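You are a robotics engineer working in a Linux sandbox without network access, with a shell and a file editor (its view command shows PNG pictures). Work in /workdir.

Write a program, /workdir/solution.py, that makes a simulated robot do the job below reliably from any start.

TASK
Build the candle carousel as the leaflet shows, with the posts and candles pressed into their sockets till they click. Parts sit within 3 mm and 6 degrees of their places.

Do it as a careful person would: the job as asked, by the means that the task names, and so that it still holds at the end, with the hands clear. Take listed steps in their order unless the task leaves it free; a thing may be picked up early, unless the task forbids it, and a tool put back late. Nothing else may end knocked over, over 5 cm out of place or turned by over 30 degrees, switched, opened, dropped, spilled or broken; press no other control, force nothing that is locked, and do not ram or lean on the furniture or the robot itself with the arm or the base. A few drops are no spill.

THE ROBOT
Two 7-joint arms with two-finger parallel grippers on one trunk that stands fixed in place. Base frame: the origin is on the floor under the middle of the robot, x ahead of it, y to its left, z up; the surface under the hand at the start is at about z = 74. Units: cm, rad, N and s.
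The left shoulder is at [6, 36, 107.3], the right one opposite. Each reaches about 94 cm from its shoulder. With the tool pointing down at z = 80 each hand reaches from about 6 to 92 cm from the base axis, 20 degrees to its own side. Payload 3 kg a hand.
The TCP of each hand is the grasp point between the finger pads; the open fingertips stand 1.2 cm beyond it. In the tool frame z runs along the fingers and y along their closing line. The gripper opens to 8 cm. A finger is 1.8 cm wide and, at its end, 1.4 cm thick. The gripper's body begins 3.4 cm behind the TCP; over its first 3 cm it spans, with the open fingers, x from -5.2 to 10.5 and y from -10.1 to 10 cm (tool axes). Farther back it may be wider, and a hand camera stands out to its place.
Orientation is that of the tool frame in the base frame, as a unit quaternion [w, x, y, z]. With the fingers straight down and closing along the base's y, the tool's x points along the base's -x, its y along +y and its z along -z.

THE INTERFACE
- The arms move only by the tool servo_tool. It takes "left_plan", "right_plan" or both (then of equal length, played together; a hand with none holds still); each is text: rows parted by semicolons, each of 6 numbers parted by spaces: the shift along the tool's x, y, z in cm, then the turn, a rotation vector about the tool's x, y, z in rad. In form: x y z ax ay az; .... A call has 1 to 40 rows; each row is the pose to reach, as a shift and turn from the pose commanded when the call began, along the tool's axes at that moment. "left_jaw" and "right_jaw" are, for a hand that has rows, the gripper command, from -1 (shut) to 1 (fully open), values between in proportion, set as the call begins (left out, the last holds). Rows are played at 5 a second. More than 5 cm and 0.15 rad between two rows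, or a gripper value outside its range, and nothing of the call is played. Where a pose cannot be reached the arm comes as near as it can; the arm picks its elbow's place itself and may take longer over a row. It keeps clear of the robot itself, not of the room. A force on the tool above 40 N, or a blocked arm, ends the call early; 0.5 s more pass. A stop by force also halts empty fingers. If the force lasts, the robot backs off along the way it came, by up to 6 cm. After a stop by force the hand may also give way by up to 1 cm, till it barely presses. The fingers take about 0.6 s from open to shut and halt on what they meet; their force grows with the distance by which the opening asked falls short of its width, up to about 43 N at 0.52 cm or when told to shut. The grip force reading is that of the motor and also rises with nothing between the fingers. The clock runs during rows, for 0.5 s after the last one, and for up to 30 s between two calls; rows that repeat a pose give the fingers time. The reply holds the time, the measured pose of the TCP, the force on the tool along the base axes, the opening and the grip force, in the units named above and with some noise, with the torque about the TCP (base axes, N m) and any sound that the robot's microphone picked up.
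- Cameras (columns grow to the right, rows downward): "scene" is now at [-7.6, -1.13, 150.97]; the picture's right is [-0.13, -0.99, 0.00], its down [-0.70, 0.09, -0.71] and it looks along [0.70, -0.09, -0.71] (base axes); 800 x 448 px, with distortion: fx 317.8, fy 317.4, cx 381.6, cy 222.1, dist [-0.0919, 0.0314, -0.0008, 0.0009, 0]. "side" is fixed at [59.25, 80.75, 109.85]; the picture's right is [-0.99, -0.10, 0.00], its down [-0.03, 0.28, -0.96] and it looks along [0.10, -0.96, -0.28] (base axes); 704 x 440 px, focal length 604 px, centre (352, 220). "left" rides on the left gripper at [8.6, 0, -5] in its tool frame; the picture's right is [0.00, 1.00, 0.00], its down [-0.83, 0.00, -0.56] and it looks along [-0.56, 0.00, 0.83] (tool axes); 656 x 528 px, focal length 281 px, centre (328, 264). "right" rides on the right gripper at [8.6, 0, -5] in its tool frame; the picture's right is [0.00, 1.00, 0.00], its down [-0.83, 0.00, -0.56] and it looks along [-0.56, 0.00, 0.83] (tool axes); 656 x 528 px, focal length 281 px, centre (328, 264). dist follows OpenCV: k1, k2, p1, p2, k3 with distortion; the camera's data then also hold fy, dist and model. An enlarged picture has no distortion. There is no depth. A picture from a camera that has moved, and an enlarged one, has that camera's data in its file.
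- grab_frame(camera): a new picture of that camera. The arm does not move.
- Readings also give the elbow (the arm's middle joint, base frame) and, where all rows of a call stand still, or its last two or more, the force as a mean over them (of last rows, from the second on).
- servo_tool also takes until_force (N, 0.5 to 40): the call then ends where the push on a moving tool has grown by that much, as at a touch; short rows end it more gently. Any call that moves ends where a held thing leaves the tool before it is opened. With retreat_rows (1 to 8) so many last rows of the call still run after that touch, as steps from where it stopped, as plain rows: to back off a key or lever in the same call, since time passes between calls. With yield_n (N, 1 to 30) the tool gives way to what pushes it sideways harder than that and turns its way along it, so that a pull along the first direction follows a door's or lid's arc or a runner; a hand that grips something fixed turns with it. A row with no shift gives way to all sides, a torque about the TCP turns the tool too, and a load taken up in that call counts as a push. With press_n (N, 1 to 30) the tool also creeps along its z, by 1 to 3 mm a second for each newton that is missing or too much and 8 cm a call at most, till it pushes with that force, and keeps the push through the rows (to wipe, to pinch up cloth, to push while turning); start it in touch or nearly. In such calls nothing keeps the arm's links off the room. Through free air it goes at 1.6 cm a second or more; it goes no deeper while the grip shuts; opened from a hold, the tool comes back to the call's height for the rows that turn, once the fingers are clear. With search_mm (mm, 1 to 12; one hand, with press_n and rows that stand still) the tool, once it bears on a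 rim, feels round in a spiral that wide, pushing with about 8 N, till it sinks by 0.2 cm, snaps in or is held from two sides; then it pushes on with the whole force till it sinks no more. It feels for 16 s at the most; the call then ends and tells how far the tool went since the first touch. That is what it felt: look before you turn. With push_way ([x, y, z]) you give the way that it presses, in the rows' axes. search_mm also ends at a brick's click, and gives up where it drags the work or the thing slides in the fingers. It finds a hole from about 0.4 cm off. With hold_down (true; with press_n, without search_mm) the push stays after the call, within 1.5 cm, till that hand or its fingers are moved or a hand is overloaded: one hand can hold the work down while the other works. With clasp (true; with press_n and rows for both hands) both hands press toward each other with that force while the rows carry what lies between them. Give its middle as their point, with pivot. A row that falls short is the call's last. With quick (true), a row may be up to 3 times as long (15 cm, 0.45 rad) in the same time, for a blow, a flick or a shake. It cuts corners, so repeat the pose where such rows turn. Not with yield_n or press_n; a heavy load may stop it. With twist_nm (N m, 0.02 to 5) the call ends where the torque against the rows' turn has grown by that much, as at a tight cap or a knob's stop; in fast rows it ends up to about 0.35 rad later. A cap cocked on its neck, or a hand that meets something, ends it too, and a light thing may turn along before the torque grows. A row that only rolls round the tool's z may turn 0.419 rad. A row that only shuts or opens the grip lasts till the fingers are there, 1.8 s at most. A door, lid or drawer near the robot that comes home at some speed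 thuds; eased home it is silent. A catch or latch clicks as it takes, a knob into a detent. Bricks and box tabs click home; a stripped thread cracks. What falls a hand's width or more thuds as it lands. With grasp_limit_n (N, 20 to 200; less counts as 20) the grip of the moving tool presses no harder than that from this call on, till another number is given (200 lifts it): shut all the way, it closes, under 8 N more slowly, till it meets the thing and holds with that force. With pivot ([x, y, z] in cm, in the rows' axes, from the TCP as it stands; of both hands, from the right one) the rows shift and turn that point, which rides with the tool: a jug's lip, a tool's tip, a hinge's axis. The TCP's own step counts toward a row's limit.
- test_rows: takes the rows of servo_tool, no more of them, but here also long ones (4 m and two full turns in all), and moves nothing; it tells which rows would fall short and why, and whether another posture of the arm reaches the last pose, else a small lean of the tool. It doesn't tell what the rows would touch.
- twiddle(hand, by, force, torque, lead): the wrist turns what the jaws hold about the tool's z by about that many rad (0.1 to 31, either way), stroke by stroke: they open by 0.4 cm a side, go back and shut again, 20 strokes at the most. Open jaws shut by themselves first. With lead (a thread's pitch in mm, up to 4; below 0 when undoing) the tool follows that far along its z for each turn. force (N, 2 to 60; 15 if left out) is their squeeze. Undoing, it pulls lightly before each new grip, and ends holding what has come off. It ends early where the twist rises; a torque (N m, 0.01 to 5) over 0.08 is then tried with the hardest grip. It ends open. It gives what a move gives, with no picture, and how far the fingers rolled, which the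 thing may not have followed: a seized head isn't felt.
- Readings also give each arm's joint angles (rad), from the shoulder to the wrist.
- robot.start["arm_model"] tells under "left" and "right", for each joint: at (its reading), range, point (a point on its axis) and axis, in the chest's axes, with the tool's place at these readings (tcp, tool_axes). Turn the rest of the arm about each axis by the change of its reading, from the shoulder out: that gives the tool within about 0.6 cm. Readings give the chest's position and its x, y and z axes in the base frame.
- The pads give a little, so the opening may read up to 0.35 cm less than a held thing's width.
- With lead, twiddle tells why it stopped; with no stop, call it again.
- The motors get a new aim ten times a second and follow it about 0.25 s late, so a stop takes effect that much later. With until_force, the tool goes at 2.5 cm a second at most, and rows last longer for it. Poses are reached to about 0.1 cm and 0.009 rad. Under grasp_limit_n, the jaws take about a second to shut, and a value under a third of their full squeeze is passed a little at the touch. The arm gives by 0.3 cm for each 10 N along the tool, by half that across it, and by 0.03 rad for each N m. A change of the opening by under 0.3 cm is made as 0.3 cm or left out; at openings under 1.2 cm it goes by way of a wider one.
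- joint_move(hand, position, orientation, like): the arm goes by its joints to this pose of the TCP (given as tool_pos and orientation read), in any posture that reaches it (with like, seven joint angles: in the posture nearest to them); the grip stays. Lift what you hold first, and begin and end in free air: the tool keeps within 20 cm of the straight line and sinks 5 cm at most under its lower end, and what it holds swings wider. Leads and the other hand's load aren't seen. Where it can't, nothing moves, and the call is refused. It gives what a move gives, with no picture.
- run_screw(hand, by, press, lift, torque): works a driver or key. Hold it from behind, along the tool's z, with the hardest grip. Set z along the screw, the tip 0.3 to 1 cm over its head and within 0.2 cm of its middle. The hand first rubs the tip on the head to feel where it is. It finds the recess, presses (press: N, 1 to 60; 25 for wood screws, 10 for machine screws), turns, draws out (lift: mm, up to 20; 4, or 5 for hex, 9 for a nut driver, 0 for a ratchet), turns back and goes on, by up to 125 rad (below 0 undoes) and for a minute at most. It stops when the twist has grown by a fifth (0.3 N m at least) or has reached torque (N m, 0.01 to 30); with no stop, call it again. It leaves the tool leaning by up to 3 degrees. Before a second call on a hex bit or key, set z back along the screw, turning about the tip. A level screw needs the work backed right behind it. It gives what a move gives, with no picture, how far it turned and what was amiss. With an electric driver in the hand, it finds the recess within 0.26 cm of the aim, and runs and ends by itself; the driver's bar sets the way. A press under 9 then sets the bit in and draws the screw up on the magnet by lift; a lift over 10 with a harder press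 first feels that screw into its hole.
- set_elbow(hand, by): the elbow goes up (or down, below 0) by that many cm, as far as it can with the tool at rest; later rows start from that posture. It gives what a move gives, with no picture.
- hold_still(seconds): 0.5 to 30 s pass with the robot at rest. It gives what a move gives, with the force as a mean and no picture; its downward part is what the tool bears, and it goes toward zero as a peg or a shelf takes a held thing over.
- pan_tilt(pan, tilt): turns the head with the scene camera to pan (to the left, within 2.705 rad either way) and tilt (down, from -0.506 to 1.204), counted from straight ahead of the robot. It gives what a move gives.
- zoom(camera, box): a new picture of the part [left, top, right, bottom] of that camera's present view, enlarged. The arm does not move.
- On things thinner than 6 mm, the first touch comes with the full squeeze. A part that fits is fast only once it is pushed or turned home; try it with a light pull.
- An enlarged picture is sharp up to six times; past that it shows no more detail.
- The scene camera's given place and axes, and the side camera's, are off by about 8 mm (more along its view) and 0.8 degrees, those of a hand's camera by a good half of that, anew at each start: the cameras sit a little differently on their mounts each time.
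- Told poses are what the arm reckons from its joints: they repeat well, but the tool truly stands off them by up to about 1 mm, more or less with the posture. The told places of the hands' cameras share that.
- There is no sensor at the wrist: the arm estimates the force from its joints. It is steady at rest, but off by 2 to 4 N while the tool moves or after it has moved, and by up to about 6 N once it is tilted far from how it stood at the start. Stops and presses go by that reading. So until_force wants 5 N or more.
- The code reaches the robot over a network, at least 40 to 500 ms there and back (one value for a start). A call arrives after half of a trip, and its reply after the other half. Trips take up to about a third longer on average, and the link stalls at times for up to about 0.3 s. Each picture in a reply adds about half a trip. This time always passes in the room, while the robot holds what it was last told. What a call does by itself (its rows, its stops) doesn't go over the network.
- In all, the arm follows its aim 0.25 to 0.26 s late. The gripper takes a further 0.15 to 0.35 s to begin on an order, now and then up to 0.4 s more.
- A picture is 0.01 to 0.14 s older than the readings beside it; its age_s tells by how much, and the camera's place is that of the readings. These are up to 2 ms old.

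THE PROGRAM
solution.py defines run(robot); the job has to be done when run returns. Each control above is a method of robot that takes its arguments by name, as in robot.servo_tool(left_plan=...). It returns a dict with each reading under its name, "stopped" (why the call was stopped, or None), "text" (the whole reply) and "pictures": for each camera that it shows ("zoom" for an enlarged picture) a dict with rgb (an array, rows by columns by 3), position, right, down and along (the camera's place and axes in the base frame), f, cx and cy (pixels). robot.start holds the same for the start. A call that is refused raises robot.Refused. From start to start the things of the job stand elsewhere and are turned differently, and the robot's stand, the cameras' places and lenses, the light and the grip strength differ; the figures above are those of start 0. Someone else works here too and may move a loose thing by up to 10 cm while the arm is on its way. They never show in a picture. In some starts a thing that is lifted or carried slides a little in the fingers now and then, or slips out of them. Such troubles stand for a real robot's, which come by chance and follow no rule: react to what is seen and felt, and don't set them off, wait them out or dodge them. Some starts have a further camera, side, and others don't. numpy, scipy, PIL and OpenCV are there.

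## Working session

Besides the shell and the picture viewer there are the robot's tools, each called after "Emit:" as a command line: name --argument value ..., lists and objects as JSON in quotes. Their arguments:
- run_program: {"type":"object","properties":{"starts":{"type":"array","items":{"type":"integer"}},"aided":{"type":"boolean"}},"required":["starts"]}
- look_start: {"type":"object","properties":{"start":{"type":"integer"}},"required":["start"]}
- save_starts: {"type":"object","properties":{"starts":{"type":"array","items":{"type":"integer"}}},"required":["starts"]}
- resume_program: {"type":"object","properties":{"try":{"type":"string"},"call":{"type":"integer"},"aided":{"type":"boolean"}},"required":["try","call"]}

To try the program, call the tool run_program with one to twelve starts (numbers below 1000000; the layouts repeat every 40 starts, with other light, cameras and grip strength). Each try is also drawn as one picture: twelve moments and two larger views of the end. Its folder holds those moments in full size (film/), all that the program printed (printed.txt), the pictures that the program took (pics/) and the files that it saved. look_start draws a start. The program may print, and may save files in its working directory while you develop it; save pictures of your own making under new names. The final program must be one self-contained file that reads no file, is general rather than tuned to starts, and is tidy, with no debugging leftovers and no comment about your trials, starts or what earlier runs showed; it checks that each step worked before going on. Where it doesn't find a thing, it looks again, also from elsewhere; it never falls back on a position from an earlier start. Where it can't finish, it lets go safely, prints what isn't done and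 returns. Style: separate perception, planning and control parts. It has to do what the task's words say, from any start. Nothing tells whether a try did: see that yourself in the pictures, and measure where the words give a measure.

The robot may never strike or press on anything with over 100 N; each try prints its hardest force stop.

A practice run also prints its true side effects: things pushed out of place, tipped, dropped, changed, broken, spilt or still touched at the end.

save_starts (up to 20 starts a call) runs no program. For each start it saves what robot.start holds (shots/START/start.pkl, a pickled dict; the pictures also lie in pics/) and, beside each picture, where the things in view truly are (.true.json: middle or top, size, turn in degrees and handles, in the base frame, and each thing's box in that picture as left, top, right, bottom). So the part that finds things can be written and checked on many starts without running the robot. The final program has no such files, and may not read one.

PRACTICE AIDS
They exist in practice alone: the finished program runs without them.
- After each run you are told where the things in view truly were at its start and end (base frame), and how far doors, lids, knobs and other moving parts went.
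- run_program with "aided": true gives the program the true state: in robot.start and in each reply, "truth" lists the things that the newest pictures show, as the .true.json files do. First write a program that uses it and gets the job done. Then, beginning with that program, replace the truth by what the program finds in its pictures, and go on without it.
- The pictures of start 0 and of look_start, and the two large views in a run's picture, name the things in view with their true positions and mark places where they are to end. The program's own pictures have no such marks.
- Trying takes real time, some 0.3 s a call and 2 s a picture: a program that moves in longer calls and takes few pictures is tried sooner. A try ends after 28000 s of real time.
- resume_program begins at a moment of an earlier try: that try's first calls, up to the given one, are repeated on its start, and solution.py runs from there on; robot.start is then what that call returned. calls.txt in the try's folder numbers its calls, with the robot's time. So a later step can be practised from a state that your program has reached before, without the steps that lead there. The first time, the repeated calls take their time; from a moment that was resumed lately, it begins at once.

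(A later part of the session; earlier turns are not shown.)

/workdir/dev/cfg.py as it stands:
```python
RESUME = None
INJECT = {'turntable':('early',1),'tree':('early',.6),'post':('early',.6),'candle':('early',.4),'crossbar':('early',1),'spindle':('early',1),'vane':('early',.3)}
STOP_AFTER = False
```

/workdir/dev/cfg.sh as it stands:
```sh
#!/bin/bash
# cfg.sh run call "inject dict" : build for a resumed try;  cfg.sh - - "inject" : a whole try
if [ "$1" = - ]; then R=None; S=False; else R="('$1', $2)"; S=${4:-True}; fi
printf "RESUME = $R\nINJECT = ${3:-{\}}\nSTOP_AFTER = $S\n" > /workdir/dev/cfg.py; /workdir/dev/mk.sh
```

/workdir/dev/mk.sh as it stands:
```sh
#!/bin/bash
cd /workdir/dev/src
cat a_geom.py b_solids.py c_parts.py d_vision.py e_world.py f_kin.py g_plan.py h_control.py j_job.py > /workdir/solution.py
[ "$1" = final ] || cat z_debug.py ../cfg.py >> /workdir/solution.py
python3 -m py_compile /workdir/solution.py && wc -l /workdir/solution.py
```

View /workdir/runs/025_start52/film.png

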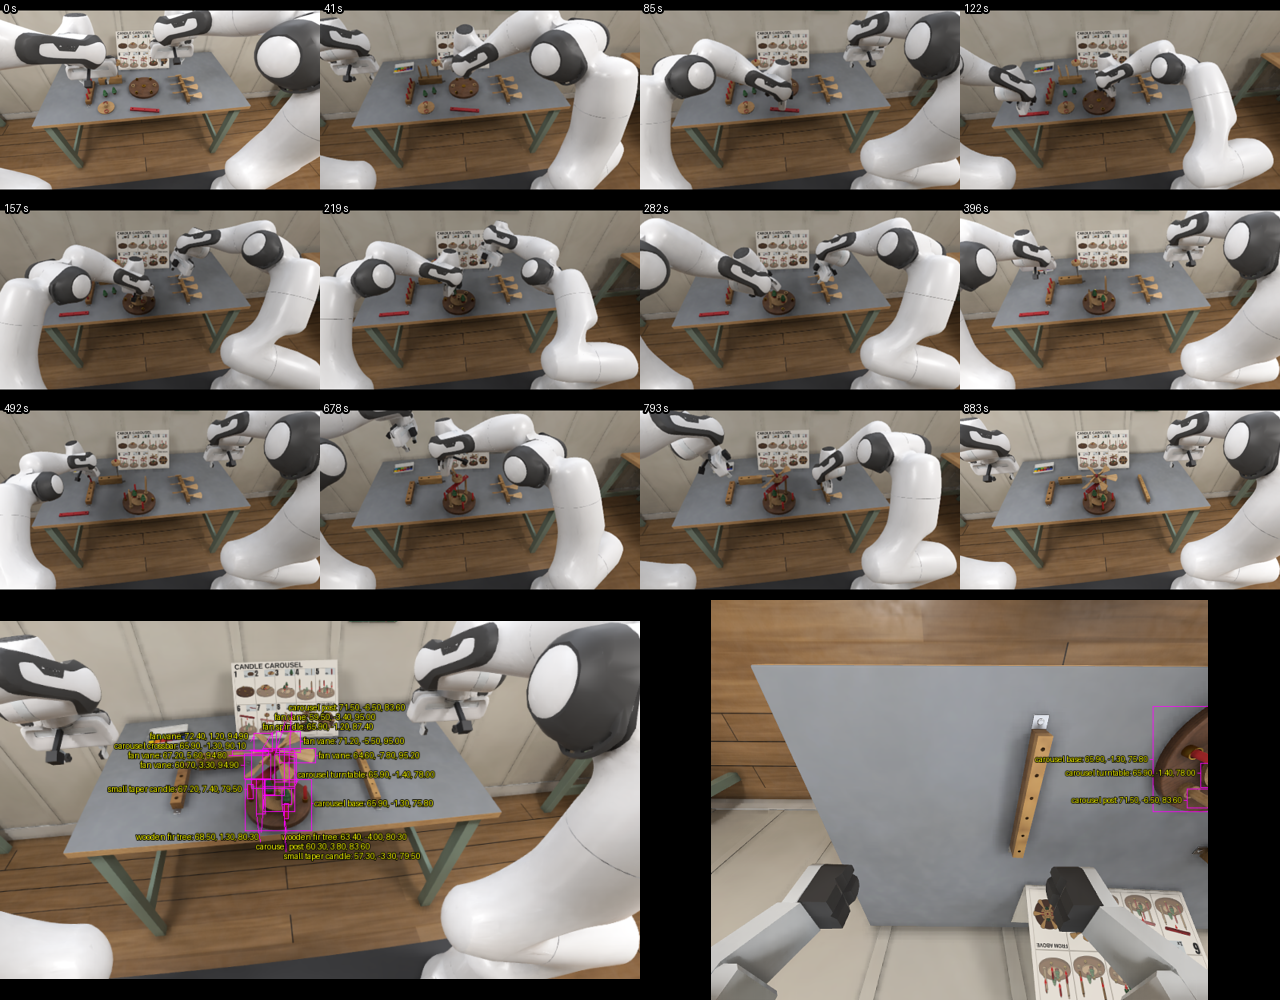

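```bash
cd /workdir/dev; cat src/z_debug.py; cat br.sh; ./cfg.sh - -
```

```text
# ---- development hooks
import pickle as _pk, time as _tm, traceback as _tb
np.set_printoptions(suppress=True, precision=2, linewidth=200)
_LOG = open('log.txt', 'w'); _N = [0]; _T0 = _tm.time()
def _log(*a):
    print(*a, file=_LOG, flush=True)
_print = print
def print(*a, **k):
    _print(*([_N[0]] if 'file' not in k else []), *a, **k)
    if 'file' not in k: _print('##', *a, file=_LOG, flush=True)
_vi = View.__init__
def _vinit(s, picture, *a, **k):
    _vi(s, picture, *a, **k); s.picture = picture
View.__init__ = _vinit
_call = Link.call
_TRUTH = {}
def _lcall(s, name, **a):
    import sys
    r = _call(s, name, **a); _N[0] += 1
    f = sys._getframe(1); st = []
    while f is not None and len(st) < 9:
        if f.f_code.co_name not in ('play', 'shift', '_lcall', 'run', 'build', 'advance', 'glide', 'follow', 'picture', '_glide', '_take', '_jadv', '_jlo', '_hce', '_jcs', 'feel', '<listcomp>', '<module>') and f.f_globals is globals(): st.append(f.f_code.co_name)
        f = f.f_back
    side = 'left' if 'left_plan' in a else 'right' if 'right_plan' in a else a.get('camera', a.get('hand'))
    line = f"{_N[0]} t={r.get('t')} {name[:5]} {side} {'<'.join(st[:3])}"
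    if name not in ('zoom', 'grab_frame') and side in ('left', 'right'):
        line += f" n={a.get(side + '_plan', '').count(';') + 1} {({k: (round(v, 2) if isinstance(v, float) else v) for k, v in a.items() if 'plan' not in k}) or ''} p={r[side + '_tool_pos']} F={r[side + '_ft_force']} gap={r[side + '_finger_gap']} q={np.round(r[side + '_joint angles'], 1)}"
    ex = [l for l in r['text'].split('\n') if l.strip() and 'joints allow' not in l and 'stops so far' not in l and not l.startswith(('t:', 'left_', 'right_', 'chest', 'head', 'truth'))]
    if name not in ('zoom', 'grab_frame') and (ex or r['stopped']): line += f"\n      TEXT {ex} STOP {r['stopped']}"
    if r.get('truth'): _TRUTH['t'] = r['truth']
    _log(line)
    return r
Link.call = _lcall
def _name(t):
    return t.kind.name if hasattr(t, 'kind') else 'rack'
def _draw(v, things, blockers, label):
    im = np.clip(v.rgb, 0, 255).astype(np.uint8)[..., ::-1].copy()
    for t in things:
        e, o = visible_edges(v, t, [*things, *blockers], most=700)
        for (x, y), k in zip(v.project(e.point)[0], o): cv2.circle(im, (int(x * 16), int(y * 16)), 12, (255, 255, 0) if k else (255, 0, 0), -1, cv2.LINE_AA, 4)
    cv2.putText(im, label, (4, 14), 0, .5, (0, 255, 255), 1)
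    return im
_fit = World.fit
def _wfit(s, views, things, freedoms, *a, **k):
    import sys
    who = sys._getframe(1).f_code.co_name; who = sys._getframe(2).f_code.co_name if who.startswith('fit_') else who; al = s.things()
    _pk.dump(dict(who=who, views=[dict(picture=v.picture, at=v.at, white=np.median((v.picture['rgb'][::9, ::9] + 1e-6) / (v.rgb[::9, ::9] + 1e-6) * 128, axis=(0, 1)), hands=[b.at for b in v.blockers], gaps=[float(b.shape.solids[-2].bounds[0, 1] * 2) for b in v.blockers]) for v in views],
                  world=[(_name(t), t.at, al.index(t.host) if getattr(t, 'host', None) in al else None) for t in al], things=[al.index(t) for t in things if t in al], truth=_TRUTH.get('t')), open(f'fit_{_N[0]:03d}.pkl', 'wb'))
    r = _fit(s, views, things, freedoms, *a, **k)
    _log('   FIT', who, [(_name(t), round(float(x), 2), np.round(t.middle, 2).tolist(), round(yaw_of(t.at) / DEG, 1), round(lean_of(t.at) / DEG, 1)) for t, x in zip(things, r)], 'moves', [np.r_[f.value[:3], f.value[3:] / DEG] for f in freedoms])
    for t in things:
        c = [x for x in _TRUTH.get('t', []) if _name(t) in x['name'] and 'centre' in x]
        if c:
            x = min(c, key=lambda x: math.dist(x['centre'], t.middle)); _log('      TRUE', _name(t), x['centre'], x['yaw'], x['tilt'], x['foot_top_z'])
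    cv2.imwrite(f'fit_{_N[0]:03d}.jpg', np.hstack([_draw(v, things, al, f'{_N[0]} {who} {np.round(r, 2)}') for v in views]), [1, 88])
    return r
World.fit = _wfit
def _off(hand, seat):
    return np.r_[(hand.load.at[:3, 3] - seat.at[:3, 3])[:2], seat.error(hand.load.at)[1:] * np.array([1, 1 / DEG, 1 / DEG])]
_lo = Job.lower
def _jlo(s, hand, seat, *a):
    o = _off(hand, seat); r = _lo(s, hand, seat, *a); _log('   LOWER', seat.kind.name, o, _off(hand, seat)); return r
Job.lower = _jlo
_ce = Hand.centre
def _hce(s, spot):
    o = (s.load.at[:3, 3] - spot)[:2]; n = _N[0]; _ce(s, spot); _log('   CENTRE', s.load.kind.name, o, _N[0] - n, (s.load.at[:3, 3] - spot)[:2])
Hand.centre = _hce
_cs = Job.check_seated
def _jcs(s, hand, part):
    seat = part.seat
    try: return _cs(s, hand, part)
    finally: _log('   SEATED', part.kind.name, np.round(seat.error(part.at), 2), part.clicked)
Job.check_seated = _jcs
_run = run
def run(robot):
    try:
        _run(robot)
    except Exception:
        print(' | '.join(l.strip() for l in _tb.format_exc().split('\n') if l.strip() and '~' not in l and '^' not in l)[-420:])
    print('calls', _N[0], 'real', round(_tm.time() - _T0), 'cpu', round(_tm.process_time()))

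# ---- state for resuming, and injected troubles
def _state(j):
    w = j.world; al = w.things(); seats = [s for st in w.stages for s in st]
    return dict(things=[(_name(t), t.at, al.index(t.host) if getattr(t, 'host', None) in al else None,
                         seats.index(t.seat) if getattr(t, 'seat', None) else None, getattr(t, 'clicked', 0), getattr(t, 'slot', None),
                         [r.shape for r in RACKS].index(t.shape) if t in w.racks else None) for t in al],
                hands=[(h.fix, h.white, h.aim) for h in j.hands], doubted=[al.index(p) for p in j.doubted], wary=j.wary)
def _restore(j, d, over):
    w = j.world; K = {k.name: k for k in (BASE, TURNTABLE, TREE, POST, CANDLE, CROSSBAR, SPINDLE, VANE)}; al = []
    for name, at, host, seat, clicked, slot, rack in d['things']:
        t = Thing(RACKS[rack].shape, at) if name == 'rack' else Part(K[name], at); al.append(t); (w.racks if name == 'rack' else w.parts).append(t)
    w.stages = leaflet(w); seats = [s for st in w.stages for s in st]
    for t, (name, at, host, seat, clicked, slot, rack) in zip(al, d['things']):
        if name != 'rack': t.host, t.seat, t.clicked, t.slot = None if host is None else al[host], None if seat is None else seats[seat], clicked, slot
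    for h, (h.fix, h.white, h.aim) in ((h, x) for h, x in zip(j.hands, d['hands'])): pass
    j.doubted, j.wary = [al[i] for i in d['doubted']], d['wary']
    j.overviews = {h: View(p, h.fix, h.white) for p, h in zip(over, j.hands)}
_adv = Job.advance
def _jadv(s):
    if s.world.parts and not any(h.load for h in s.hands):
        _pk.dump(_state(s), open(f'state_{_N[0]:03d}.pkl', 'wb')); _log('   STATE', _N[0])
        if not hasattr(s, '_o'): s._o = 1; _pk.dump([v.picture for v in s.overviews.values()], open('over.pkl', 'wb'))
        if STOP_AFTER and s.setbacks > 4: return False
        if STOP_AFTER and _DONE and not s.doubted and all(p.seat for p in _DONE) and not INJECT: return False
    try: return _adv(s)
    except (ValueError, cv2.error):
        print(' | '.join(l.strip() for l in _tb.format_exc().split('\n') if l.strip() and '~' not in l and '^' not in l)[-420:]); raise
Job.advance = _jadv
_ji = Job.__init__
def _jinit(s, robot):
    if not RESUME:
        _pk.dump(robot.start, open('start.pkl', 'wb')); return _ji(s, robot)
    d = f'/workdir/runs/{RESUME[0]}/'
    class R: start = _pk.load(open(d + 'start.pkl', 'rb'))
    _pk.dump(R.start, open('start.pkl', 'wb'))
    _ji(s, R); link = s.hands[0].link; link.robot = robot; _N[0] = RESUME[1]
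    link.readings = robot.start if 'left_tool_pos' in robot.start else robot.hold_still(seconds=0.5)
    _N[0] += 'left_tool_pos' not in robot.start
    _restore(s, _pk.load(open(d + f'state_{RESUME[1]:03d}.pkl', 'rb')), _pk.load(open(d + 'over.pkl', 'rb')))
Job.__init__ = _jinit
_DONE = []; _RNG = np.random.default_rng()
_gl = Hand.glide
def _glide(s, leg, gap=None):
    k = s.load and s.load.kind.name
    if k in INJECT and INJECT[k][0] == 'drop' and np.linalg.norm(leg.shift[:2]) > 4:
        share = INJECT.pop(k)[1]; share = _RNG.uniform(0.05, 0.95) if share is None else share
        part = s.load; _DONE.append(part); _gl(s, Leg(leg.start, leg.at(share))); s.load = None
        s.set_gap(s.grip.width + 1.6); s.set_gap(0); s.load = part
        print('INJECT drop', k, np.round(part.middle, 1), 'gap', s.gap); s.mind_load(True)
    return _gl(s, leg, gap)
Hand.glide = _glide
_th = Job.take_hold
def _take(s, p):
    k = p.part.kind.name
    if k in INJECT and INJECT[k][0] == 'slide':
        _, along, angle = INJECT.pop(k); usual = p.hold; _DONE.append(p.part)
        p.hold = shifted(usual, along * EZ) @ pose(rotation=rot(angle * DEG * EY)); give = p.grip.give; p.grip.give = 2
        _th(s, p); p.grip.give = give; print('INJECT slide', k, along, angle)
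        p.hand.hold = p.hold = usual
        return
    _th(s, p)
Job.take_hold = _take
_pk0 = Job.pick
def _pick(s, p, seats):
    _pk0(s, p, seats); k = p.part.kind.name; h = p.hand
    if k in INJECT and INJECT[k][0] == 'early' and seats[0].guides and _RNG.random() < INJECT[k][1]:
        INJECT.pop(k); a = _RNG.uniform(0, 6.28); r = _RNG.uniform(0.5, 2.0); part = p.part; _DONE.append(part)
        h.shift(_RNG.uniform(0.3, 5) * EZ, 15, 1.0); h.shift(r * np.array([math.cos(a), math.sin(a), 0]), 10)
        h.load = None; h.set_gap(h.grip.width + 1.0); h.set_gap(0); h.load = part
        print('INJECT drop', k, np.round(part.middle, 1), 'gap', h.gap); h.mind_load(True)
Job.pick = _pick
#!/bin/bash
# br.sh run from to : a brief log between two calls (of a run of fits only the best is shown)
python3 - "$@" <<'P'
import sys,re,os
run,a,b=sys.argv[1],int(sys.argv[2]),int(sys.argv[3]); n=0; best=None; W=int(os.environ.get('W',150))
L=open(f'/workdir/runs/{run}/log.txt').read().split('\n')
for i,l in enumerate(L+['0 t=']):
    m=re.match(r'(\d+) t=',l)
    if 'TRUE' in l or 'STATE' in l: continue
    if 'FIT' in l:
        if a<=n<=b and 'FIT take_stock' not in l and 'check_base' not in l:
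            s=float(re.search(r"', ([\d.]+)",l).group(1)); t=re.sub(r' moves .*','',l).strip()+(' |'+re.sub(r' \[[\d., ]+\]$','',L[i+1].strip()[4:]) if 'TRUE' in L[i+1] else '')
            if not best or s>=best[0]: best=(s,t)
        continue
    if best: print('  ',re.sub(r"[(),'\[\]]",'',best[1])[:W]); best=None
    if m: n=int(m.group(1))
    if a<=n<=b and 'zoom' not in l and 'grab_' not in l:
        for x,y in ((r'the force on the tool changed.*','…'),(r' q=.*',''),(r' t=[0-9.]+',''),('servo ',''),(r'\{[^}]*\} ',''),('^ +',' '),(r' n=\d+ +',' '),(r' F=\[.*?\]','' if not os.environ.get('F') else r'\g<0>'),(', ',' ')): l=re.sub(x,y,l)
        print(l[:W])
P
2718 /workdir/solution.py
```

Emit:
run_program --starts '[40,41,42,43,44,45,56,57,58,59,53,86]' --aided true

```text
start 40: the program ran to its end; ended at 1116 s after 533 calls; force stops 0; side effects: none; picture: runs/026_start40/film.png
truly, at the start (base frame, cm): carousel base middle [76.7, -5.1, 75.8], turned -97.0 degrees; carousel turntable middle [64.8, 21.4, 75.5], turned -77.0 degrees; wooden fir tree middle [76.9, 24.6, 77.1], turned 103.0 degrees; wooden fir tree middle [78.5, 19.4, 77.1], turned 95.0 degrees; carousel crossbar middle [58.4, -1.9, 74.6], turned -90.0 degrees; fan spindle middle [89.1, 12.4, 84.3], turned -90.0 degrees; fan vane middle [64.0, -38.1, 77.7], turned -90.0 degrees; fan vane middle [68.4, -28.8, 77.7], turned 90.0 degrees; fan vane middle [72.8, -38.1, 77.7], turned -90.0 degrees; fan vane middle [77.2, -28.8, 77.7], turned 90.0 degrees; fan vane middle [81.6, -38.1, 77.7], turned -90.0 degrees; fan vane middle [86.0, -28.8, 77.7], turned 90.0 degrees; carousel post middle [89.0, 24.7, 82.4], turned 90.0 degrees; carousel post middle [89.0, 19.3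, 82.4], turned 90.0 degrees; small taper candle middle [70.2, 32.0, 78.3], turned 90.0 degrees; small taper candle middle [75.7, 32.0, 78.3], turned 90.0 degrees
truly, at the end (base frame, cm): carousel base middle [65.9, -1.0, 75.8], turned -43.0 degrees; carousel turntable middle [65.8, -1.1, 78.0], turned -41.0 degrees; wooden fir tree middle [63.4, -3.8, 80.3], turned -70.0 degrees; wooden fir tree middle [68.3, 1.7, 80.3], turned 9.0 degrees; carousel crossbar middle [65.9, -1.0, 90.1], turned -43.0 degrees; fan spindle middle [66.0, -1.0, 87.4], turned -103.0 degrees; fan vane middle [64.5, -7.7, 95.0], turned -103.0 degrees; fan vane middle [59.5, -3.0, 95.0], turned -163.0 degrees; fan vane middle [71.0, -5.7, 94.9], turned -43.0 degrees; fan vane middle [61.1, 3.7, 95.0], turned 137.0 degrees; fan vane middle [67.7, 5.6, 94.9], turned 77.0 degrees; fan vane middle [72.6, 0.9, 94.9], turned 17.0 degrees; carousel post middle [60.3, 4.1, 83.6], turned 92.0 degrees; carousel post middle [71.4, -6.2, 83.6], turned 77.0 degrees; small taper candle middle [67.2, 7.7, 79.5], turned 32.0 degrees; small taper candle middle [57.2, -3.0, 79.5], turned 92.0 degrees
318 the crossbar slipped out of the fingers
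533 The carousel is built.
533 calls 533 real 871 cpu 77

start 41: the program ran to its end; ended at 1213 s after 530 calls; force stops 0; side effects: none; picture: runs/026_start41/film.png
truly, at the start (base frame, cm): carousel base middle [76.5, -7.5, 75.8], turned -83.0 degrees; carousel turntable middle [65.7, 16.7, 75.5], turned -54.0 degrees; wooden fir tree middle [80.3, 24.7, 77.1], turned 118.0 degrees; wooden fir tree middle [77.3, 14.0, 77.1], turned 58.0 degrees; carousel crossbar middle [60.0, -10.6, 74.6], turned -98.0 degrees; fan spindle middle [89.1, 12.4, 84.3], turned -90.0 degrees; fan vane middle [64.0, -38.1, 77.7], turned -90.0 degrees; fan vane middle [68.4, -28.8, 77.7], turned 90.0 degrees; fan vane middle [72.8, -38.1, 77.7], turned -90.0 degrees; fan vane middle [77.2, -28.8, 77.7], turned 90.0 degrees; fan vane middle [81.6, -38.1, 77.7], turned -90.0 degrees; fan vane middle [86.0, -28.8, 77.7], turned 90.0 degrees; carousel post middle [89.0, 24.7, 82.4], turned 90.0 degrees; carousel post middle [89.0, 19.3, 82.4], turned 90.0 degrees; small taper candle middle [70.2, 32.0, 78.3], turned 90.0 degrees; small taper candle middle [75.7, 32.0, 78.3], turned 90.0 degrees
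truly, at the end (base frame, cm): carousel base middle [65.6, -1.2, 75.8], turned -46.0 degrees; carousel turntable middle [65.7, -1.2, 78.0], turned -45.0 degrees; wooden fir tree middle [68.2, 1.3, 80.3], turned -45.0 degrees; wooden fir tree middle [63.0, -3.9, 80.3], turned -19.0 degrees; carousel crossbar middle [65.6, -1.1, 90.1], turned -46.0 degrees; fan spindle middle [65.7, -1.1, 87.4], turned -107.0 degrees; fan vane middle [63.6, -7.5, 95.1], turned -107.0 degrees; fan vane middle [59.0, -2.5, 94.9], turned -167.0 degrees; fan vane middle [70.3, -5.9, 95.0], turned -47.0 degrees; fan vane middle [61.0, 4.0, 94.8], turned 133.0 degrees; fan vane middle [72.3, 0.6, 94.9], turned 13.0 degrees; fan vane middle [67.6, 5.6, 94.8], turned 73.0 degrees; carousel post middle [60.4, 4.3, 83.6], turned 74.0 degrees; carousel post middle [70.9, -6.7, 83.6], turned 89.0 degrees; small taper candle middle [56.9, -2.7, 79.5], turned 89.0 degrees; small taper candle middle [67.4, 7.5, 79.5], turned -13.0 degrees
530 The carousel is built.
530 calls 530 real 922 cpu 81

start 42: the program ran to its end; ended at 1014 s after 525 calls; force stops 0; side effects: none; picture: runs/026_start42/film.png
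truly, at the start (base frame, cm): carousel base middle [79.0, -8.7, 75.8], turned -86.0 degrees; carousel turntable middle [65.8, 20.2, 75.5], turned -62.0 degrees; wooden fir tree middle [77.3, 23.9, 77.1], turned 92.0 degrees; wooden fir tree middle [81.0, 16.8, 77.1], turned 95.0 degrees; carousel crossbar middle [59.7, -16.9, 74.6], turned -83.0 degrees; fan spindle middle [89.1, 12.4, 84.3], turned -90.0 degrees; fan vane middle [64.0, -38.1, 77.7], turned -90.0 degrees; fan vane middle [68.4, -28.8, 77.7], turned 90.0 degrees; fan vane middle [72.8, -38.1, 77.7], turned -90.0 degrees; fan vane middle [77.2, -28.8, 77.7], turned 90.0 degrees; fan vane middle [81.6, -38.1, 77.7], turned -90.0 degrees; fan vane middle [86.0, -28.8, 77.7], turned 90.0 degrees; carousel post middle [89.0, 24.7, 82.4], turned 90.0 degrees; carousel post middle [89.0, 19.3, 82.4], turned 90.0 degrees; small taper candle middle [70.2, 32.0, 78.3], turned 90.0 degrees; small taper candle middle [75.7, 32.0, 78.3], turned 90.0 degrees
truly, at the end (base frame, cm): carousel base middle [65.8, -1.3, 75.8], turned -43.0 degrees; carousel turntable middle [65.8, -1.3, 78.0], turned -43.0 degrees; wooden fir tree middle [63.3, -4.0, 80.3], turned -89.0 degrees; wooden fir tree middle [68.3, 1.4, 80.3], turned 7.0 degrees; carousel crossbar middle [65.9, -1.2, 90.1], turned -43.0 degrees; fan spindle middle [65.8, -1.2, 87.4], turned -104.0 degrees; fan vane middle [64.3, -7.7, 95.0], turned -104.0 degrees; fan vane middle [59.3, -3.0, 95.0], turned -164.0 degrees; fan vane middle [70.9, -5.8, 95.0], turned -44.0 degrees; fan vane middle [60.9, 3.6, 94.9], turned 137.0 degrees; fan vane middle [67.5, 5.6, 94.8], turned 76.0 degrees; fan vane middle [72.4, 0.9, 94.9], turned 16.0 degrees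; carousel post middle [60.2, 3.9, 83.6], turned 93.0 degrees; carousel post middle [71.4, -6.4, 83.6], turned 92.0 degrees; small taper candle middle [57.2, -3.2, 79.5], turned 93.0 degrees; small taper candle middle [67.1, 7.5, 79.5], turned 2.0 degrees
525 The carousel is built.
525 calls 525 real 841 cpu 79

start 43: the program ran to its end; ended at 1166 s after 534 calls; force stops 0; side effects: none; picture: runs/026_start43/film.png
truly, at the start (base frame, cm): carousel base middle [75.5, -8.4, 75.8], turned -90.0 degrees; carousel turntable middle [64.4, 12.6, 75.5], turned -65.0 degrees; wooden fir tree middle [68.8, 23.2, 77.1], turned 100.0 degrees; wooden fir tree middle [76.1, 7.7, 77.1], turned 68.0 degrees; carousel crossbar middle [58.2, -10.4, 74.6], turned -97.0 degrees; fan spindle middle [89.1, 12.4, 84.3], turned -90.0 degrees; fan vane middle [64.0, -38.1, 77.7], turned -90.0 degrees; fan vane middle [68.4, -28.9, 77.7], turned 90.0 degrees; fan vane middle [72.8, -38.1, 77.7], turned -90.0 degrees; fan vane middle [77.2, -28.9, 77.7], turned 90.0 degrees; fan vane middle [81.6, -38.1, 77.7], turned -90.0 degrees; fan vane middle [86.0, -28.9, 77.7], turned 90.0 degrees; carousel post middle [89.0, 24.7, 82.4], turned 90.0 degrees; carousel post middle [89.0, 19.3, 82.4], turned 90.0 degrees; small taper candle middle [70.2, 32.0, 78.3], turned 90.0 degrees; small taper candle middle [75.7, 32.0, 78.3], turned 90.0 degrees
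truly, at the end (base frame, cm): carousel base middle [65.9, -5.2, 75.8], turned -43.0 degrees; carousel turntable middle [65.8, -5.2, 78.0], turned -43.0 degrees; wooden fir tree middle [63.3, -7.9, 80.3], turned 43.0 degrees; wooden fir tree middle [68.4, -2.5, 80.3], turned -23.0 degrees; carousel crossbar middle [66.0, -5.2, 90.1], turned -43.0 degrees; fan spindle middle [66.0, -5.2, 87.4], turned -103.0 degrees; fan vane middle [64.6, -11.8, 95.0], turned -103.0 degrees; fan vane middle [59.6, -7.2, 95.1], turned -163.0 degrees; fan vane middle [71.1, -9.8, 94.9], turned -43.0 degrees; fan vane middle [61.1, -0.5, 95.0], turned 137.0 degrees; fan vane middle [67.6, 1.5, 94.9], turned 77.0 degrees; fan vane middle [72.6, -3.2, 94.8], turned 17.0 degrees; carousel post middle [60.3, 0.0, 83.6], turned 92.0 degrees; carousel post middle [71.4, -10.4, 83.6], turned 77.0 degrees; small taper candle middle [67.2, 3.6, 79.5], turned 32.0 degrees; small taper candle middle [57.2, -7.1, 79.5], turned 92.0 degrees
65 the turntable has shifted in the fingers
186 the post has shifted in the fingers
534 The carousel is built.
534 calls 534 real 932 cpu 100

start 44: the program ran to its end; ended at 1092 s after 523 calls; force stops 0; side effects: none; picture: runs/026_start44/film.png
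truly, at the start (base frame, cm): carousel base middle [77.7, -7.7, 75.8], turned -73.0 degrees; carousel turntable middle [65.9, 18.4, 75.5], turned -54.0 degrees; wooden fir tree middle [79.8, 23.5, 77.1], turned 70.0 degrees; wooden fir tree middle [80.8, 16.8, 77.1], turned 61.0 degrees; carousel crossbar middle [59.9, -9.0, 74.6], turned -90.0 degrees; fan spindle middle [89.1, 12.4, 84.3], turned -90.0 degrees; fan vane middle [64.0, -38.1, 77.7], turned -90.0 degrees; fan vane middle [68.4, -28.8, 77.7], turned 90.0 degrees; fan vane middle [72.8, -38.1, 77.7], turned -90.0 degrees; fan vane middle [77.2, -28.8, 77.7], turned 90.0 degrees; fan vane middle [81.6, -38.1, 77.7], turned -90.0 degrees; fan vane middle [86.0, -28.8, 77.7], turned 90.0 degrees; carousel post middle [89.0, 24.7, 82.4], turned 90.0 degrees; carousel post middle [89.0, 19.3, 82.4], turned 90.0 degrees; small taper candle middle [70.2, 32.0, 78.3], turned 90.0 degrees; small taper candle middle [75.7, 32.0, 78.3], turned 90.0 degrees
truly, at the end (base frame, cm): carousel base middle [65.6, -1.4, 75.8], turned -43.0 degrees; carousel turntable middle [65.5, -1.4, 78.0], turned -41.0 degrees; wooden fir tree middle [63.1, -4.2, 80.3], turned -90.0 degrees; wooden fir tree middle [68.0, 1.4, 80.3], turned -36.0 degrees; carousel crossbar middle [65.6, -1.4, 90.1], turned -43.0 degrees; fan spindle middle [65.6, -1.4, 87.4], turned -105.0 degrees; fan vane middle [64.0, -7.9, 95.0], turned -105.0 degrees; fan vane middle [59.1, -3.1, 95.1], turned -165.0 degrees; fan vane middle [70.6, -6.2, 94.9], turned -45.0 degrees; fan vane middle [60.9, 3.5, 95.0], turned 135.0 degrees; fan vane middle [72.3, 0.4, 94.8], turned 15.0 degrees; fan vane middle [67.5, 5.3, 94.9], turned 75.0 degrees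; carousel post middle [71.1, -6.6, 83.6], turned 77.0 degrees; carousel post middle [60.0, 3.8, 83.6], turned 92.0 degrees; small taper candle middle [66.9, 7.3, 79.5], turned 31.0 degrees; small taper candle middle [56.9, -3.3, 79.5], turned 92.0 degrees
523 The carousel is built.
523 calls 523 real 893 cpu 80

start 45: the program ran to its end; ended at 1000 s after 522 calls; force stops 0; side effects: none; picture: runs/026_start45/film.png
truly, at the start (base frame, cm): carousel base middle [76.4, -4.1, 75.8], turned -94.0 degrees; carousel turntable middle [67.6, 16.9, 75.5], turned -97.0 degrees; wooden fir tree middle [82.3, 23.9, 77.1], turned 106.0 degrees; wooden fir tree middle [79.4, 14.8, 77.1], turned 81.0 degrees; carousel crossbar middle [58.8, -0.1, 74.6], turned -92.0 degrees; fan spindle middle [89.1, 12.4, 84.3], turned -90.0 degrees; fan vane middle [64.0, -38.1, 77.7], turned -90.0 degrees; fan vane middle [68.4, -28.8, 77.7], turned 90.0 degrees; fan vane middle [72.8, -38.1, 77.7], turned -90.0 degrees; fan vane middle [77.2, -28.8, 77.7], turned 90.0 degrees; fan vane middle [81.6, -38.1, 77.7], turned -90.0 degrees; fan vane middle [86.0, -28.8, 77.7], turned 90.0 degrees; carousel post middle [89.0, 24.7, 82.4], turned 90.0 degrees; carousel post middle [89.0, 19.3, 82.4], turned 90.0 degrees; small taper candle middle [70.2, 32.0, 78.3], turned 90.0 degrees; small taper candle middle [75.7, 32.0, 78.3], turned 90.0 degrees
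truly, at the end (base frame, cm): carousel base middle [66.1, -1.3, 75.8], turned -43.0 degrees; carousel turntable middle [66.0, -1.4, 78.0], turned -44.0 degrees; wooden fir tree middle [68.6, 1.3, 80.3], turned -1.0 degrees; wooden fir tree middle [63.5, -4.0, 80.3], turned -18.0 degrees; carousel crossbar middle [66.1, -1.3, 90.1], turned -43.0 degrees; fan spindle middle [66.1, -1.3, 87.4], turned -104.0 degrees; fan vane middle [64.6, -8.0, 95.0], turned -104.0 degrees; fan vane middle [59.7, -3.2, 95.1], turned -164.0 degrees; fan vane middle [71.2, -6.1, 94.9], turned -44.0 degrees; fan vane middle [61.4, 3.4, 95.0], turned 136.0 degrees; fan vane middle [67.9, 5.3, 94.9], turned 76.0 degrees; fan vane middle [72.8, 0.5, 94.8], turned 16.0 degrees; carousel post middle [71.6, -6.6, 83.6], turned 77.0 degrees; carousel post middle [60.5, 3.9, 83.6], turned 92.0 degrees; small taper candle middle [57.4, -3.2, 79.5], turned 121.0 degrees; small taper candle middle [67.4, 7.4, 79.5], turned -13.0 degrees
522 The carousel is built.
522 calls 522 real 854 cpu 84

start 56: the program ran to its end; ended at 973 s after 515 calls; force stops 0; side effects: none; picture: runs/026_start56/film.png
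truly, at the start (base frame, cm): carousel base middle [77.2, -8.6, 75.8], turned -84.0 degrees; carousel turntable middle [67.1, 20.3, 75.5], turned -88.0 degrees; wooden fir tree middle [78.3, 24.9, 77.1], turned 79.0 degrees; wooden fir tree middle [64.3, 11.0, 77.1], turned 60.0 degrees; carousel crossbar middle [59.9, -11.4, 74.6], turned -74.0 degrees; fan spindle middle [89.1, 12.4, 84.3], turned -90.0 degrees; fan vane middle [64.0, -38.1, 77.7], turned -90.0 degrees; fan vane middle [68.4, -28.8, 77.7], turned 90.0 degrees; fan vane middle [72.8, -38.1, 77.7], turned -90.0 degrees; fan vane middle [77.2, -28.8, 77.7], turned 90.0 degrees; fan vane middle [81.6, -38.1, 77.7], turned -90.0 degrees; fan vane middle [86.0, -28.8, 77.7], turned 90.0 degrees; carousel post middle [89.0, 24.7, 82.4], turned 90.0 degrees; carousel post middle [89.0, 19.3, 82.4], turned 90.0 degrees; small taper candle middle [70.2, 32.0, 78.3], turned 90.0 degrees; small taper candle middle [75.7, 32.0, 78.3], turned 90.0 degrees
truly, at the end (base frame, cm): carousel base middle [66.0, -3.4, 75.8], turned -43.0 degrees; carousel turntable middle [66.0, -3.4, 78.0], turned -44.0 degrees; wooden fir tree middle [68.5, -0.8, 80.3], turned -40.0 degrees; wooden fir tree middle [63.4, -6.1, 80.3], turned 5.0 degrees; carousel crossbar middle [66.0, -3.4, 90.1], turned -43.0 degrees; fan spindle middle [66.0, -3.4, 87.4], turned -103.0 degrees; fan vane middle [64.5, -10.0, 95.0], turned -103.0 degrees; fan vane middle [59.6, -5.3, 95.0], turned -163.0 degrees; fan vane middle [71.1, -8.0, 94.9], turned -43.0 degrees; fan vane middle [61.1, 1.3, 95.0], turned 137.0 degrees; fan vane middle [67.7, 3.3, 94.9], turned 77.0 degrees; fan vane middle [72.6, -1.4, 94.9], turned 17.0 degrees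; carousel post middle [71.5, -8.6, 83.6], turned 77.0 degrees; carousel post middle [60.4, 1.8, 83.6], turned 106.0 degrees; small taper candle middle [67.3, 5.3, 79.5], turned 32.0 degrees; small taper candle middle [57.3, -5.3, 79.5], turned 92.0 degrees
515 The carousel is built.
515 calls 515 real 845 cpu 84

start 57: the program did not end by itself; ended at 69 s after 30 calls; force stops 0; side effects: none; picture: runs/026_start57/film.png
truly, at the start (base frame, cm): carousel base middle [80.1, -8.9, 75.8], turned -104.0 degrees; carousel turntable middle [65.1, 17.1, 75.5], turned -63.0 degrees; wooden fir tree middle [79.0, 21.6, 77.1], turned 71.0 degrees; wooden fir tree middle [78.7, 11.9, 77.1], turned 67.0 degrees; carousel crossbar middle [60.9, -10.1, 74.6], turned -112.0 degrees; fan spindle middle [89.1, 12.4, 84.3], turned -90.0 degrees; fan vane middle [64.0, -38.1, 77.7], turned -90.0 degrees; fan vane middle [68.4, -28.8, 77.7], turned 90.0 degrees; fan vane middle [72.8, -38.1, 77.7], turned -90.0 degrees; fan vane middle [77.2, -28.8, 77.7], turned 90.0 degrees; fan vane middle [81.6, -38.1, 77.7], turned -90.0 degrees; fan vane middle [86.0, -28.8, 77.7], turned 90.0 degrees; carousel post middle [89.0, 24.7, 82.4], turned 90.0 degrees; carousel post middle [89.0, 19.3, 82.4], turned 90.0 degrees; small taper candle middle [70.2, 32.0, 78.3], turned 90.0 degrees; small taper candle middle [75.7, 32.0, 78.3], turned 90.0 degrees
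truly, at the end (base frame, cm): carousel base middle [80.1, -8.9, 75.8], turned -104.0 degrees; carousel turntable middle [65.1, 17.1, 75.5], turned -63.0 degrees; wooden fir tree middle [79.0, 21.6, 77.1], turned 71.0 degrees; wooden fir tree middle [78.7, 11.9, 77.1], turned 67.0 degrees; carousel crossbar middle [60.9, -10.1, 74.6], turned -112.0 degrees; fan spindle middle [89.1, 12.4, 84.3], turned -90.0 degrees; fan vane middle [64.0, -38.1, 77.7], turned -90.0 degrees; fan vane middle [68.4, -28.8, 77.7], turned 90.0 degrees; fan vane middle [72.8, -38.1, 77.7], turned -90.0 degrees; fan vane middle [77.2, -28.8, 77.7], turned 90.0 degrees; fan vane middle [81.6, -38.1, 77.7], turned -90.0 degrees; fan vane middle [86.0, -28.8, 77.7], turned 90.0 degrees; carousel post middle [89.0, 24.7, 82.4], turned 90.0 degrees; carousel post middle [89.0, 19.3, 82.4], turned 90.0 degrees; small taper candle middle [70.2, 32.0, 78.3], turned 90.0 degrees; small taper candle middle [75.7, 32.0, 78.3], turned 90.0 degrees

start 58: the program ran to its end; ended at 1069 s after 555 calls; force stops 0; side effects: none; picture: runs/026_start58/film.png
truly, at the start (base frame, cm): carousel base middle [77.9, -8.6, 75.8], turned -89.0 degrees; carousel turntable middle [64.2, 21.3, 75.5], turned -77.0 degrees; wooden fir tree middle [82.6, 26.8, 77.1], turned 90.0 degrees; wooden fir tree middle [82.3, 18.5, 77.1], turned 107.0 degrees; carousel crossbar middle [60.9, -14.4, 74.6], turned -109.0 degrees; fan spindle middle [89.1, 12.4, 84.3], turned -90.0 degrees; fan vane middle [64.0, -38.1, 77.7], turned -90.0 degrees; fan vane middle [68.4, -28.8, 77.7], turned 90.0 degrees; fan vane middle [72.8, -38.1, 77.7], turned -90.0 degrees; fan vane middle [77.2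, -28.8, 77.7], turned 90.0 degrees; fan vane middle [81.6, -38.1, 77.7], turned -90.0 degrees; fan vane middle [86.0, -28.8, 77.7], turned 90.0 degrees; carousel post middle [89.0, 24.7, 82.4], turned 90.0 degrees; carousel post middle [89.0, 19.3, 82.4], turned 90.0 degrees; small taper candle middle [70.2, 32.0, 78.3], turned 90.0 degrees; small taper candle middle [75.7, 32.0, 78.3], turned 90.0 degrees
truly, at the end (base frame, cm): carousel base middle [66.0, -1.4, 75.8], turned -43.0 degrees; carousel turntable middle [66.0, -1.4, 78.0], turned -42.0 degrees; wooden fir tree middle [68.5, 1.3, 80.3], turned 139.0 degrees; wooden fir tree middle [63.5, -4.1, 80.3], turned 0.0 degrees; carousel crossbar middle [66.1, -1.3, 90.1], turned 137.0 degrees; fan spindle middle [66.1, -1.3, 87.4], turned -104.0 degrees; fan vane middle [64.5, -8.0, 95.0], turned -104.0 degrees; fan vane middle [59.6, -3.2, 95.0], turned -164.0 degrees; fan vane middle [71.1, -6.0, 94.9], turned -44.0 degrees; fan vane middle [61.2, 3.4, 95.0], turned 136.0 degrees; fan vane middle [67.8, 5.3, 94.9], turned 76.0 degrees; fan vane middle [72.7, 0.6, 94.9], turned 16.0 degrees; carousel post middle [60.4, 3.8, 83.6], turned 92.0 degrees; carousel post middle [71.5, -6.5, 83.6], turned 91.0 degrees; small taper candle middle [57.3, -3.3, 79.5], turned 92.0 degrees; small taper candle middle [67.3, 7.4, 79.5], turned 2.0 degrees
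56 the turntable is not where it was
74 the turntable has shifted in the fingers
159 the post has shifted in the fingers
331 the crossbar slipped out of the fingers
555 The carousel is built.
555 calls 555 real 890 cpu 85

start 59: the program did not end by itself; ended at 71 s after 30 calls; force stops 0; side effects: none; picture: runs/026_start59/film.png
truly, at the start (base frame, cm): carousel base middle [80.8, -7.6, 75.8], turned -77.0 degrees; carousel turntable middle [63.6, 21.8, 75.5], turned -83.0 degrees; wooden fir tree middle [76.2, 24.7, 77.1], turned 57.0 degrees; wooden fir tree middle [73.0, 9.4, 77.1], turned 69.0 degrees; carousel crossbar middle [64.5, -12.9, 74.6], turned -90.0 degrees; fan spindle middle [89.1, 12.4, 84.3], turned -90.0 degrees; fan vane middle [64.0, -38.1, 77.7], turned -90.0 degrees; fan vane middle [68.4, -28.9, 77.7], turned 90.0 degrees; fan vane middle [72.8, -38.1, 77.7], turned -90.0 degrees; fan vane middle [77.2, -28.9, 77.7], turned 90.0 degrees; fan vane middle [81.6, -38.1, 77.7], turned -90.0 degrees; fan vane middle [86.0, -28.9, 77.7], turned 90.0 degrees; carousel post middle [89.0, 24.7, 82.4], turned 90.0 degrees; carousel post middle [89.0, 19.3, 82.4], turned 90.0 degrees; small taper candle middle [70.2, 32.0, 78.3], turned 90.0 degrees; small taper candle middle [75.7, 32.0, 78.3], turned 90.0 degrees
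truly, at the end (base frame, cm): carousel base middle [80.8, -7.6, 75.8], turned -77.0 degrees; carousel turntable middle [63.6, 21.8, 75.5], turned -83.0 degrees; wooden fir tree middle [76.2, 24.7, 77.1], turned 57.0 degrees; wooden fir tree middle [73.0, 9.4, 77.1], turned 69.0 degrees; carousel crossbar middle [64.5, -12.9, 74.6], turned -90.0 degrees; fan spindle middle [89.1, 12.4, 84.3], turned -90.0 degrees; fan vane middle [64.0, -38.1, 77.7], turned -90.0 degrees; fan vane middle [68.4, -28.9, 77.7], turned 90.0 degrees; fan vane middle [72.8, -38.1, 77.7], turned -90.0 degrees; fan vane middle [77.2, -28.9, 77.7], turned 90.0 degrees; fan vane middle [81.6, -38.1, 77.7], turned -90.0 degrees; fan vane middle [86.0, -28.9, 77.7], turned 90.0 degrees; carousel post middle [89.0, 24.7, 82.4], turned 90.0 degrees; carousel post middle [89.0, 19.3, 82.4], turned 90.0 degrees; small taper candle middle [70.2, 32.0, 78.3], turned 90.0 degrees; small taper candle middle [75.7, 32.0, 78.3], turned 90.0 degrees

start 53: the program ran to its end; ended at 1150 s after 527 calls; force stops 0; side effects: none; picture: runs/026_start53/film.png
truly, at the start (base frame, cm): carousel base middle [78.2, -7.9, 75.8], turned -83.0 degrees; carousel turntable middle [64.2, 17.4, 75.5], turned -71.0 degrees; wooden fir tree middle [74.5, 24.5, 77.1], turned 87.0 degrees; wooden fir tree middle [75.4, 11.9, 77.1], turned 121.0 degrees; carousel crossbar middle [61.8, -5.4, 74.6], turned -97.0 degrees; fan spindle middle [89.1, 12.4, 84.3], turned -90.0 degrees; fan vane middle [64.0, -38.1, 77.7], turned -90.0 degrees; fan vane middle [68.4, -28.8, 77.7], turned 90.0 degrees; fan vane middle [72.8, -38.1, 77.7], turned -90.0 degrees; fan vane middle [77.2, -28.8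, 77.7], turned 90.0 degrees; fan vane middle [81.6, -38.1, 77.7], turned -90.0 degrees; fan vane middle [86.0, -28.8, 77.7], turned 90.0 degrees; carousel post middle [89.0, 24.7, 82.4], turned 90.0 degrees; carousel post middle [89.0, 19.3, 82.4], turned 90.0 degrees; small taper candle middle [70.2, 32.0, 78.3], turned 90.0 degrees; small taper candle middle [75.7, 32.0, 78.3], turned 90.0 degrees
truly, at the end (base frame, cm): carousel base middle [65.8, -1.2, 75.8], turned -43.0 degrees; carousel turntable middle [65.8, -1.2, 78.0], turned -41.0 degrees; wooden fir tree middle [63.4, -4.0, 80.3], turned -100.0 degrees; wooden fir tree middle [68.2, 1.6, 80.3], turned 50.0 degrees; carousel crossbar middle [65.8, -1.1, 90.1], turned -43.0 degrees; fan spindle middle [65.8, -1.1, 87.4], turned -102.0 degrees; fan vane middle [64.4, -7.7, 95.0], turned -103.0 degrees; fan vane middle [59.4, -3.1, 95.0], turned -162.0 degrees; fan vane middle [70.9, -5.6, 95.0], turned -42.0 degrees; fan vane middle [60.9, 3.6, 94.9], turned 138.0 degrees; fan vane middle [67.4, 5.6, 94.9], turned 78.0 degrees; fan vane middle [72.4, 1.0, 94.9], turned 18.0 degrees; carousel post middle [60.3, 4.0, 83.6], turned 92.0 degrees; carousel post middle [71.4, -6.4, 83.6], turned 77.0 degrees; small taper candle middle [67.1, 7.6, 79.5], turned 31.0 degrees; small taper candle middle [57.2, -3.1, 79.5], turned 92.0 degrees
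106 the tree is not where it was
527 The carousel is built.
527 calls 527 real 906 cpu 84

start 86: the program ran to its end; ended at 1081 s after 545 calls; force stops 0; side effects: none; picture: runs/026_start86/film.png
truly, at the start (base frame, cm): carousel base middle [76.5, -7.9, 75.8], turned -81.0 degrees; carousel turntable middle [66.0, 17.2, 75.5], turned -52.0 degrees; wooden fir tree middle [80.8, 20.5, 77.1], turned 78.0 degrees; wooden fir tree middle [79.3, 11.7, 77.1], turned 128.0 degrees; carousel crossbar middle [59.1, -6.4, 74.6], turned -99.0 degrees; fan spindle middle [89.1, 12.4, 84.3], turned -90.0 degrees; fan vane middle [64.0, -38.1, 77.7], turned -90.0 degrees; fan vane middle [68.4, -28.8, 77.7], turned 90.0 degrees; fan vane middle [72.8, -38.1, 77.7], turned -90.0 degrees; fan vane middle [77.2, -28.8, 77.7], turned 90.0 degrees; fan vane middle [81.6, -38.1, 77.7], turned -90.0 degrees; fan vane middle [86.0, -28.8, 77.7], turned 90.0 degrees; carousel post middle [89.0, 24.7, 82.4], turned 90.0 degrees; carousel post middle [89.0, 19.3, 82.4], turned 90.0 degrees; small taper candle middle [70.2, 32.0, 78.3], turned 90.0 degrees; small taper candle middle [75.7, 32.0, 78.3], turned 90.0 degrees
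truly, at the end (base frame, cm): carousel base middle [65.8, -1.3, 75.8], turned -43.0 degrees; carousel turntable middle [65.8, -1.4, 78.0], turned -44.0 degrees; wooden fir tree middle [68.3, 1.3, 80.3], turned -9.0 degrees; wooden fir tree middle [63.2, -4.0, 80.3], turned 11.0 degrees; carousel crossbar middle [65.8, -1.3, 90.1], turned -43.0 degrees; fan spindle middle [65.8, -1.2, 87.4], turned -105.0 degrees; fan vane middle [64.0, -7.8, 95.0], turned -105.0 degrees; fan vane middle [59.2, -3.0, 95.0], turned -165.0 degrees; fan vane middle [70.7, -6.0, 95.0], turned -45.0 degrees; fan vane middle [60.9, 3.6, 94.9], turned 135.0 degrees; fan vane middle [67.5, 5.4, 94.9], turned 75.0 degrees; fan vane middle [72.4, 0.6, 94.9], turned 15.0 degrees; carousel post middle [71.3, -6.5, 83.6], turned 77.0 degrees; carousel post middle [60.2, 3.9, 83.6], turned 92.0 degrees; small taper candle middle [67.1, 7.4, 79.5], turned 32.0 degrees; small taper candle middle [57.1, -3.2, 79.5], turned 92.0 degrees
508 the vane does not go in
519 the vane has shifted in the fingers
545 The carousel is built.
545 calls 545 real 874 cpu 74
```

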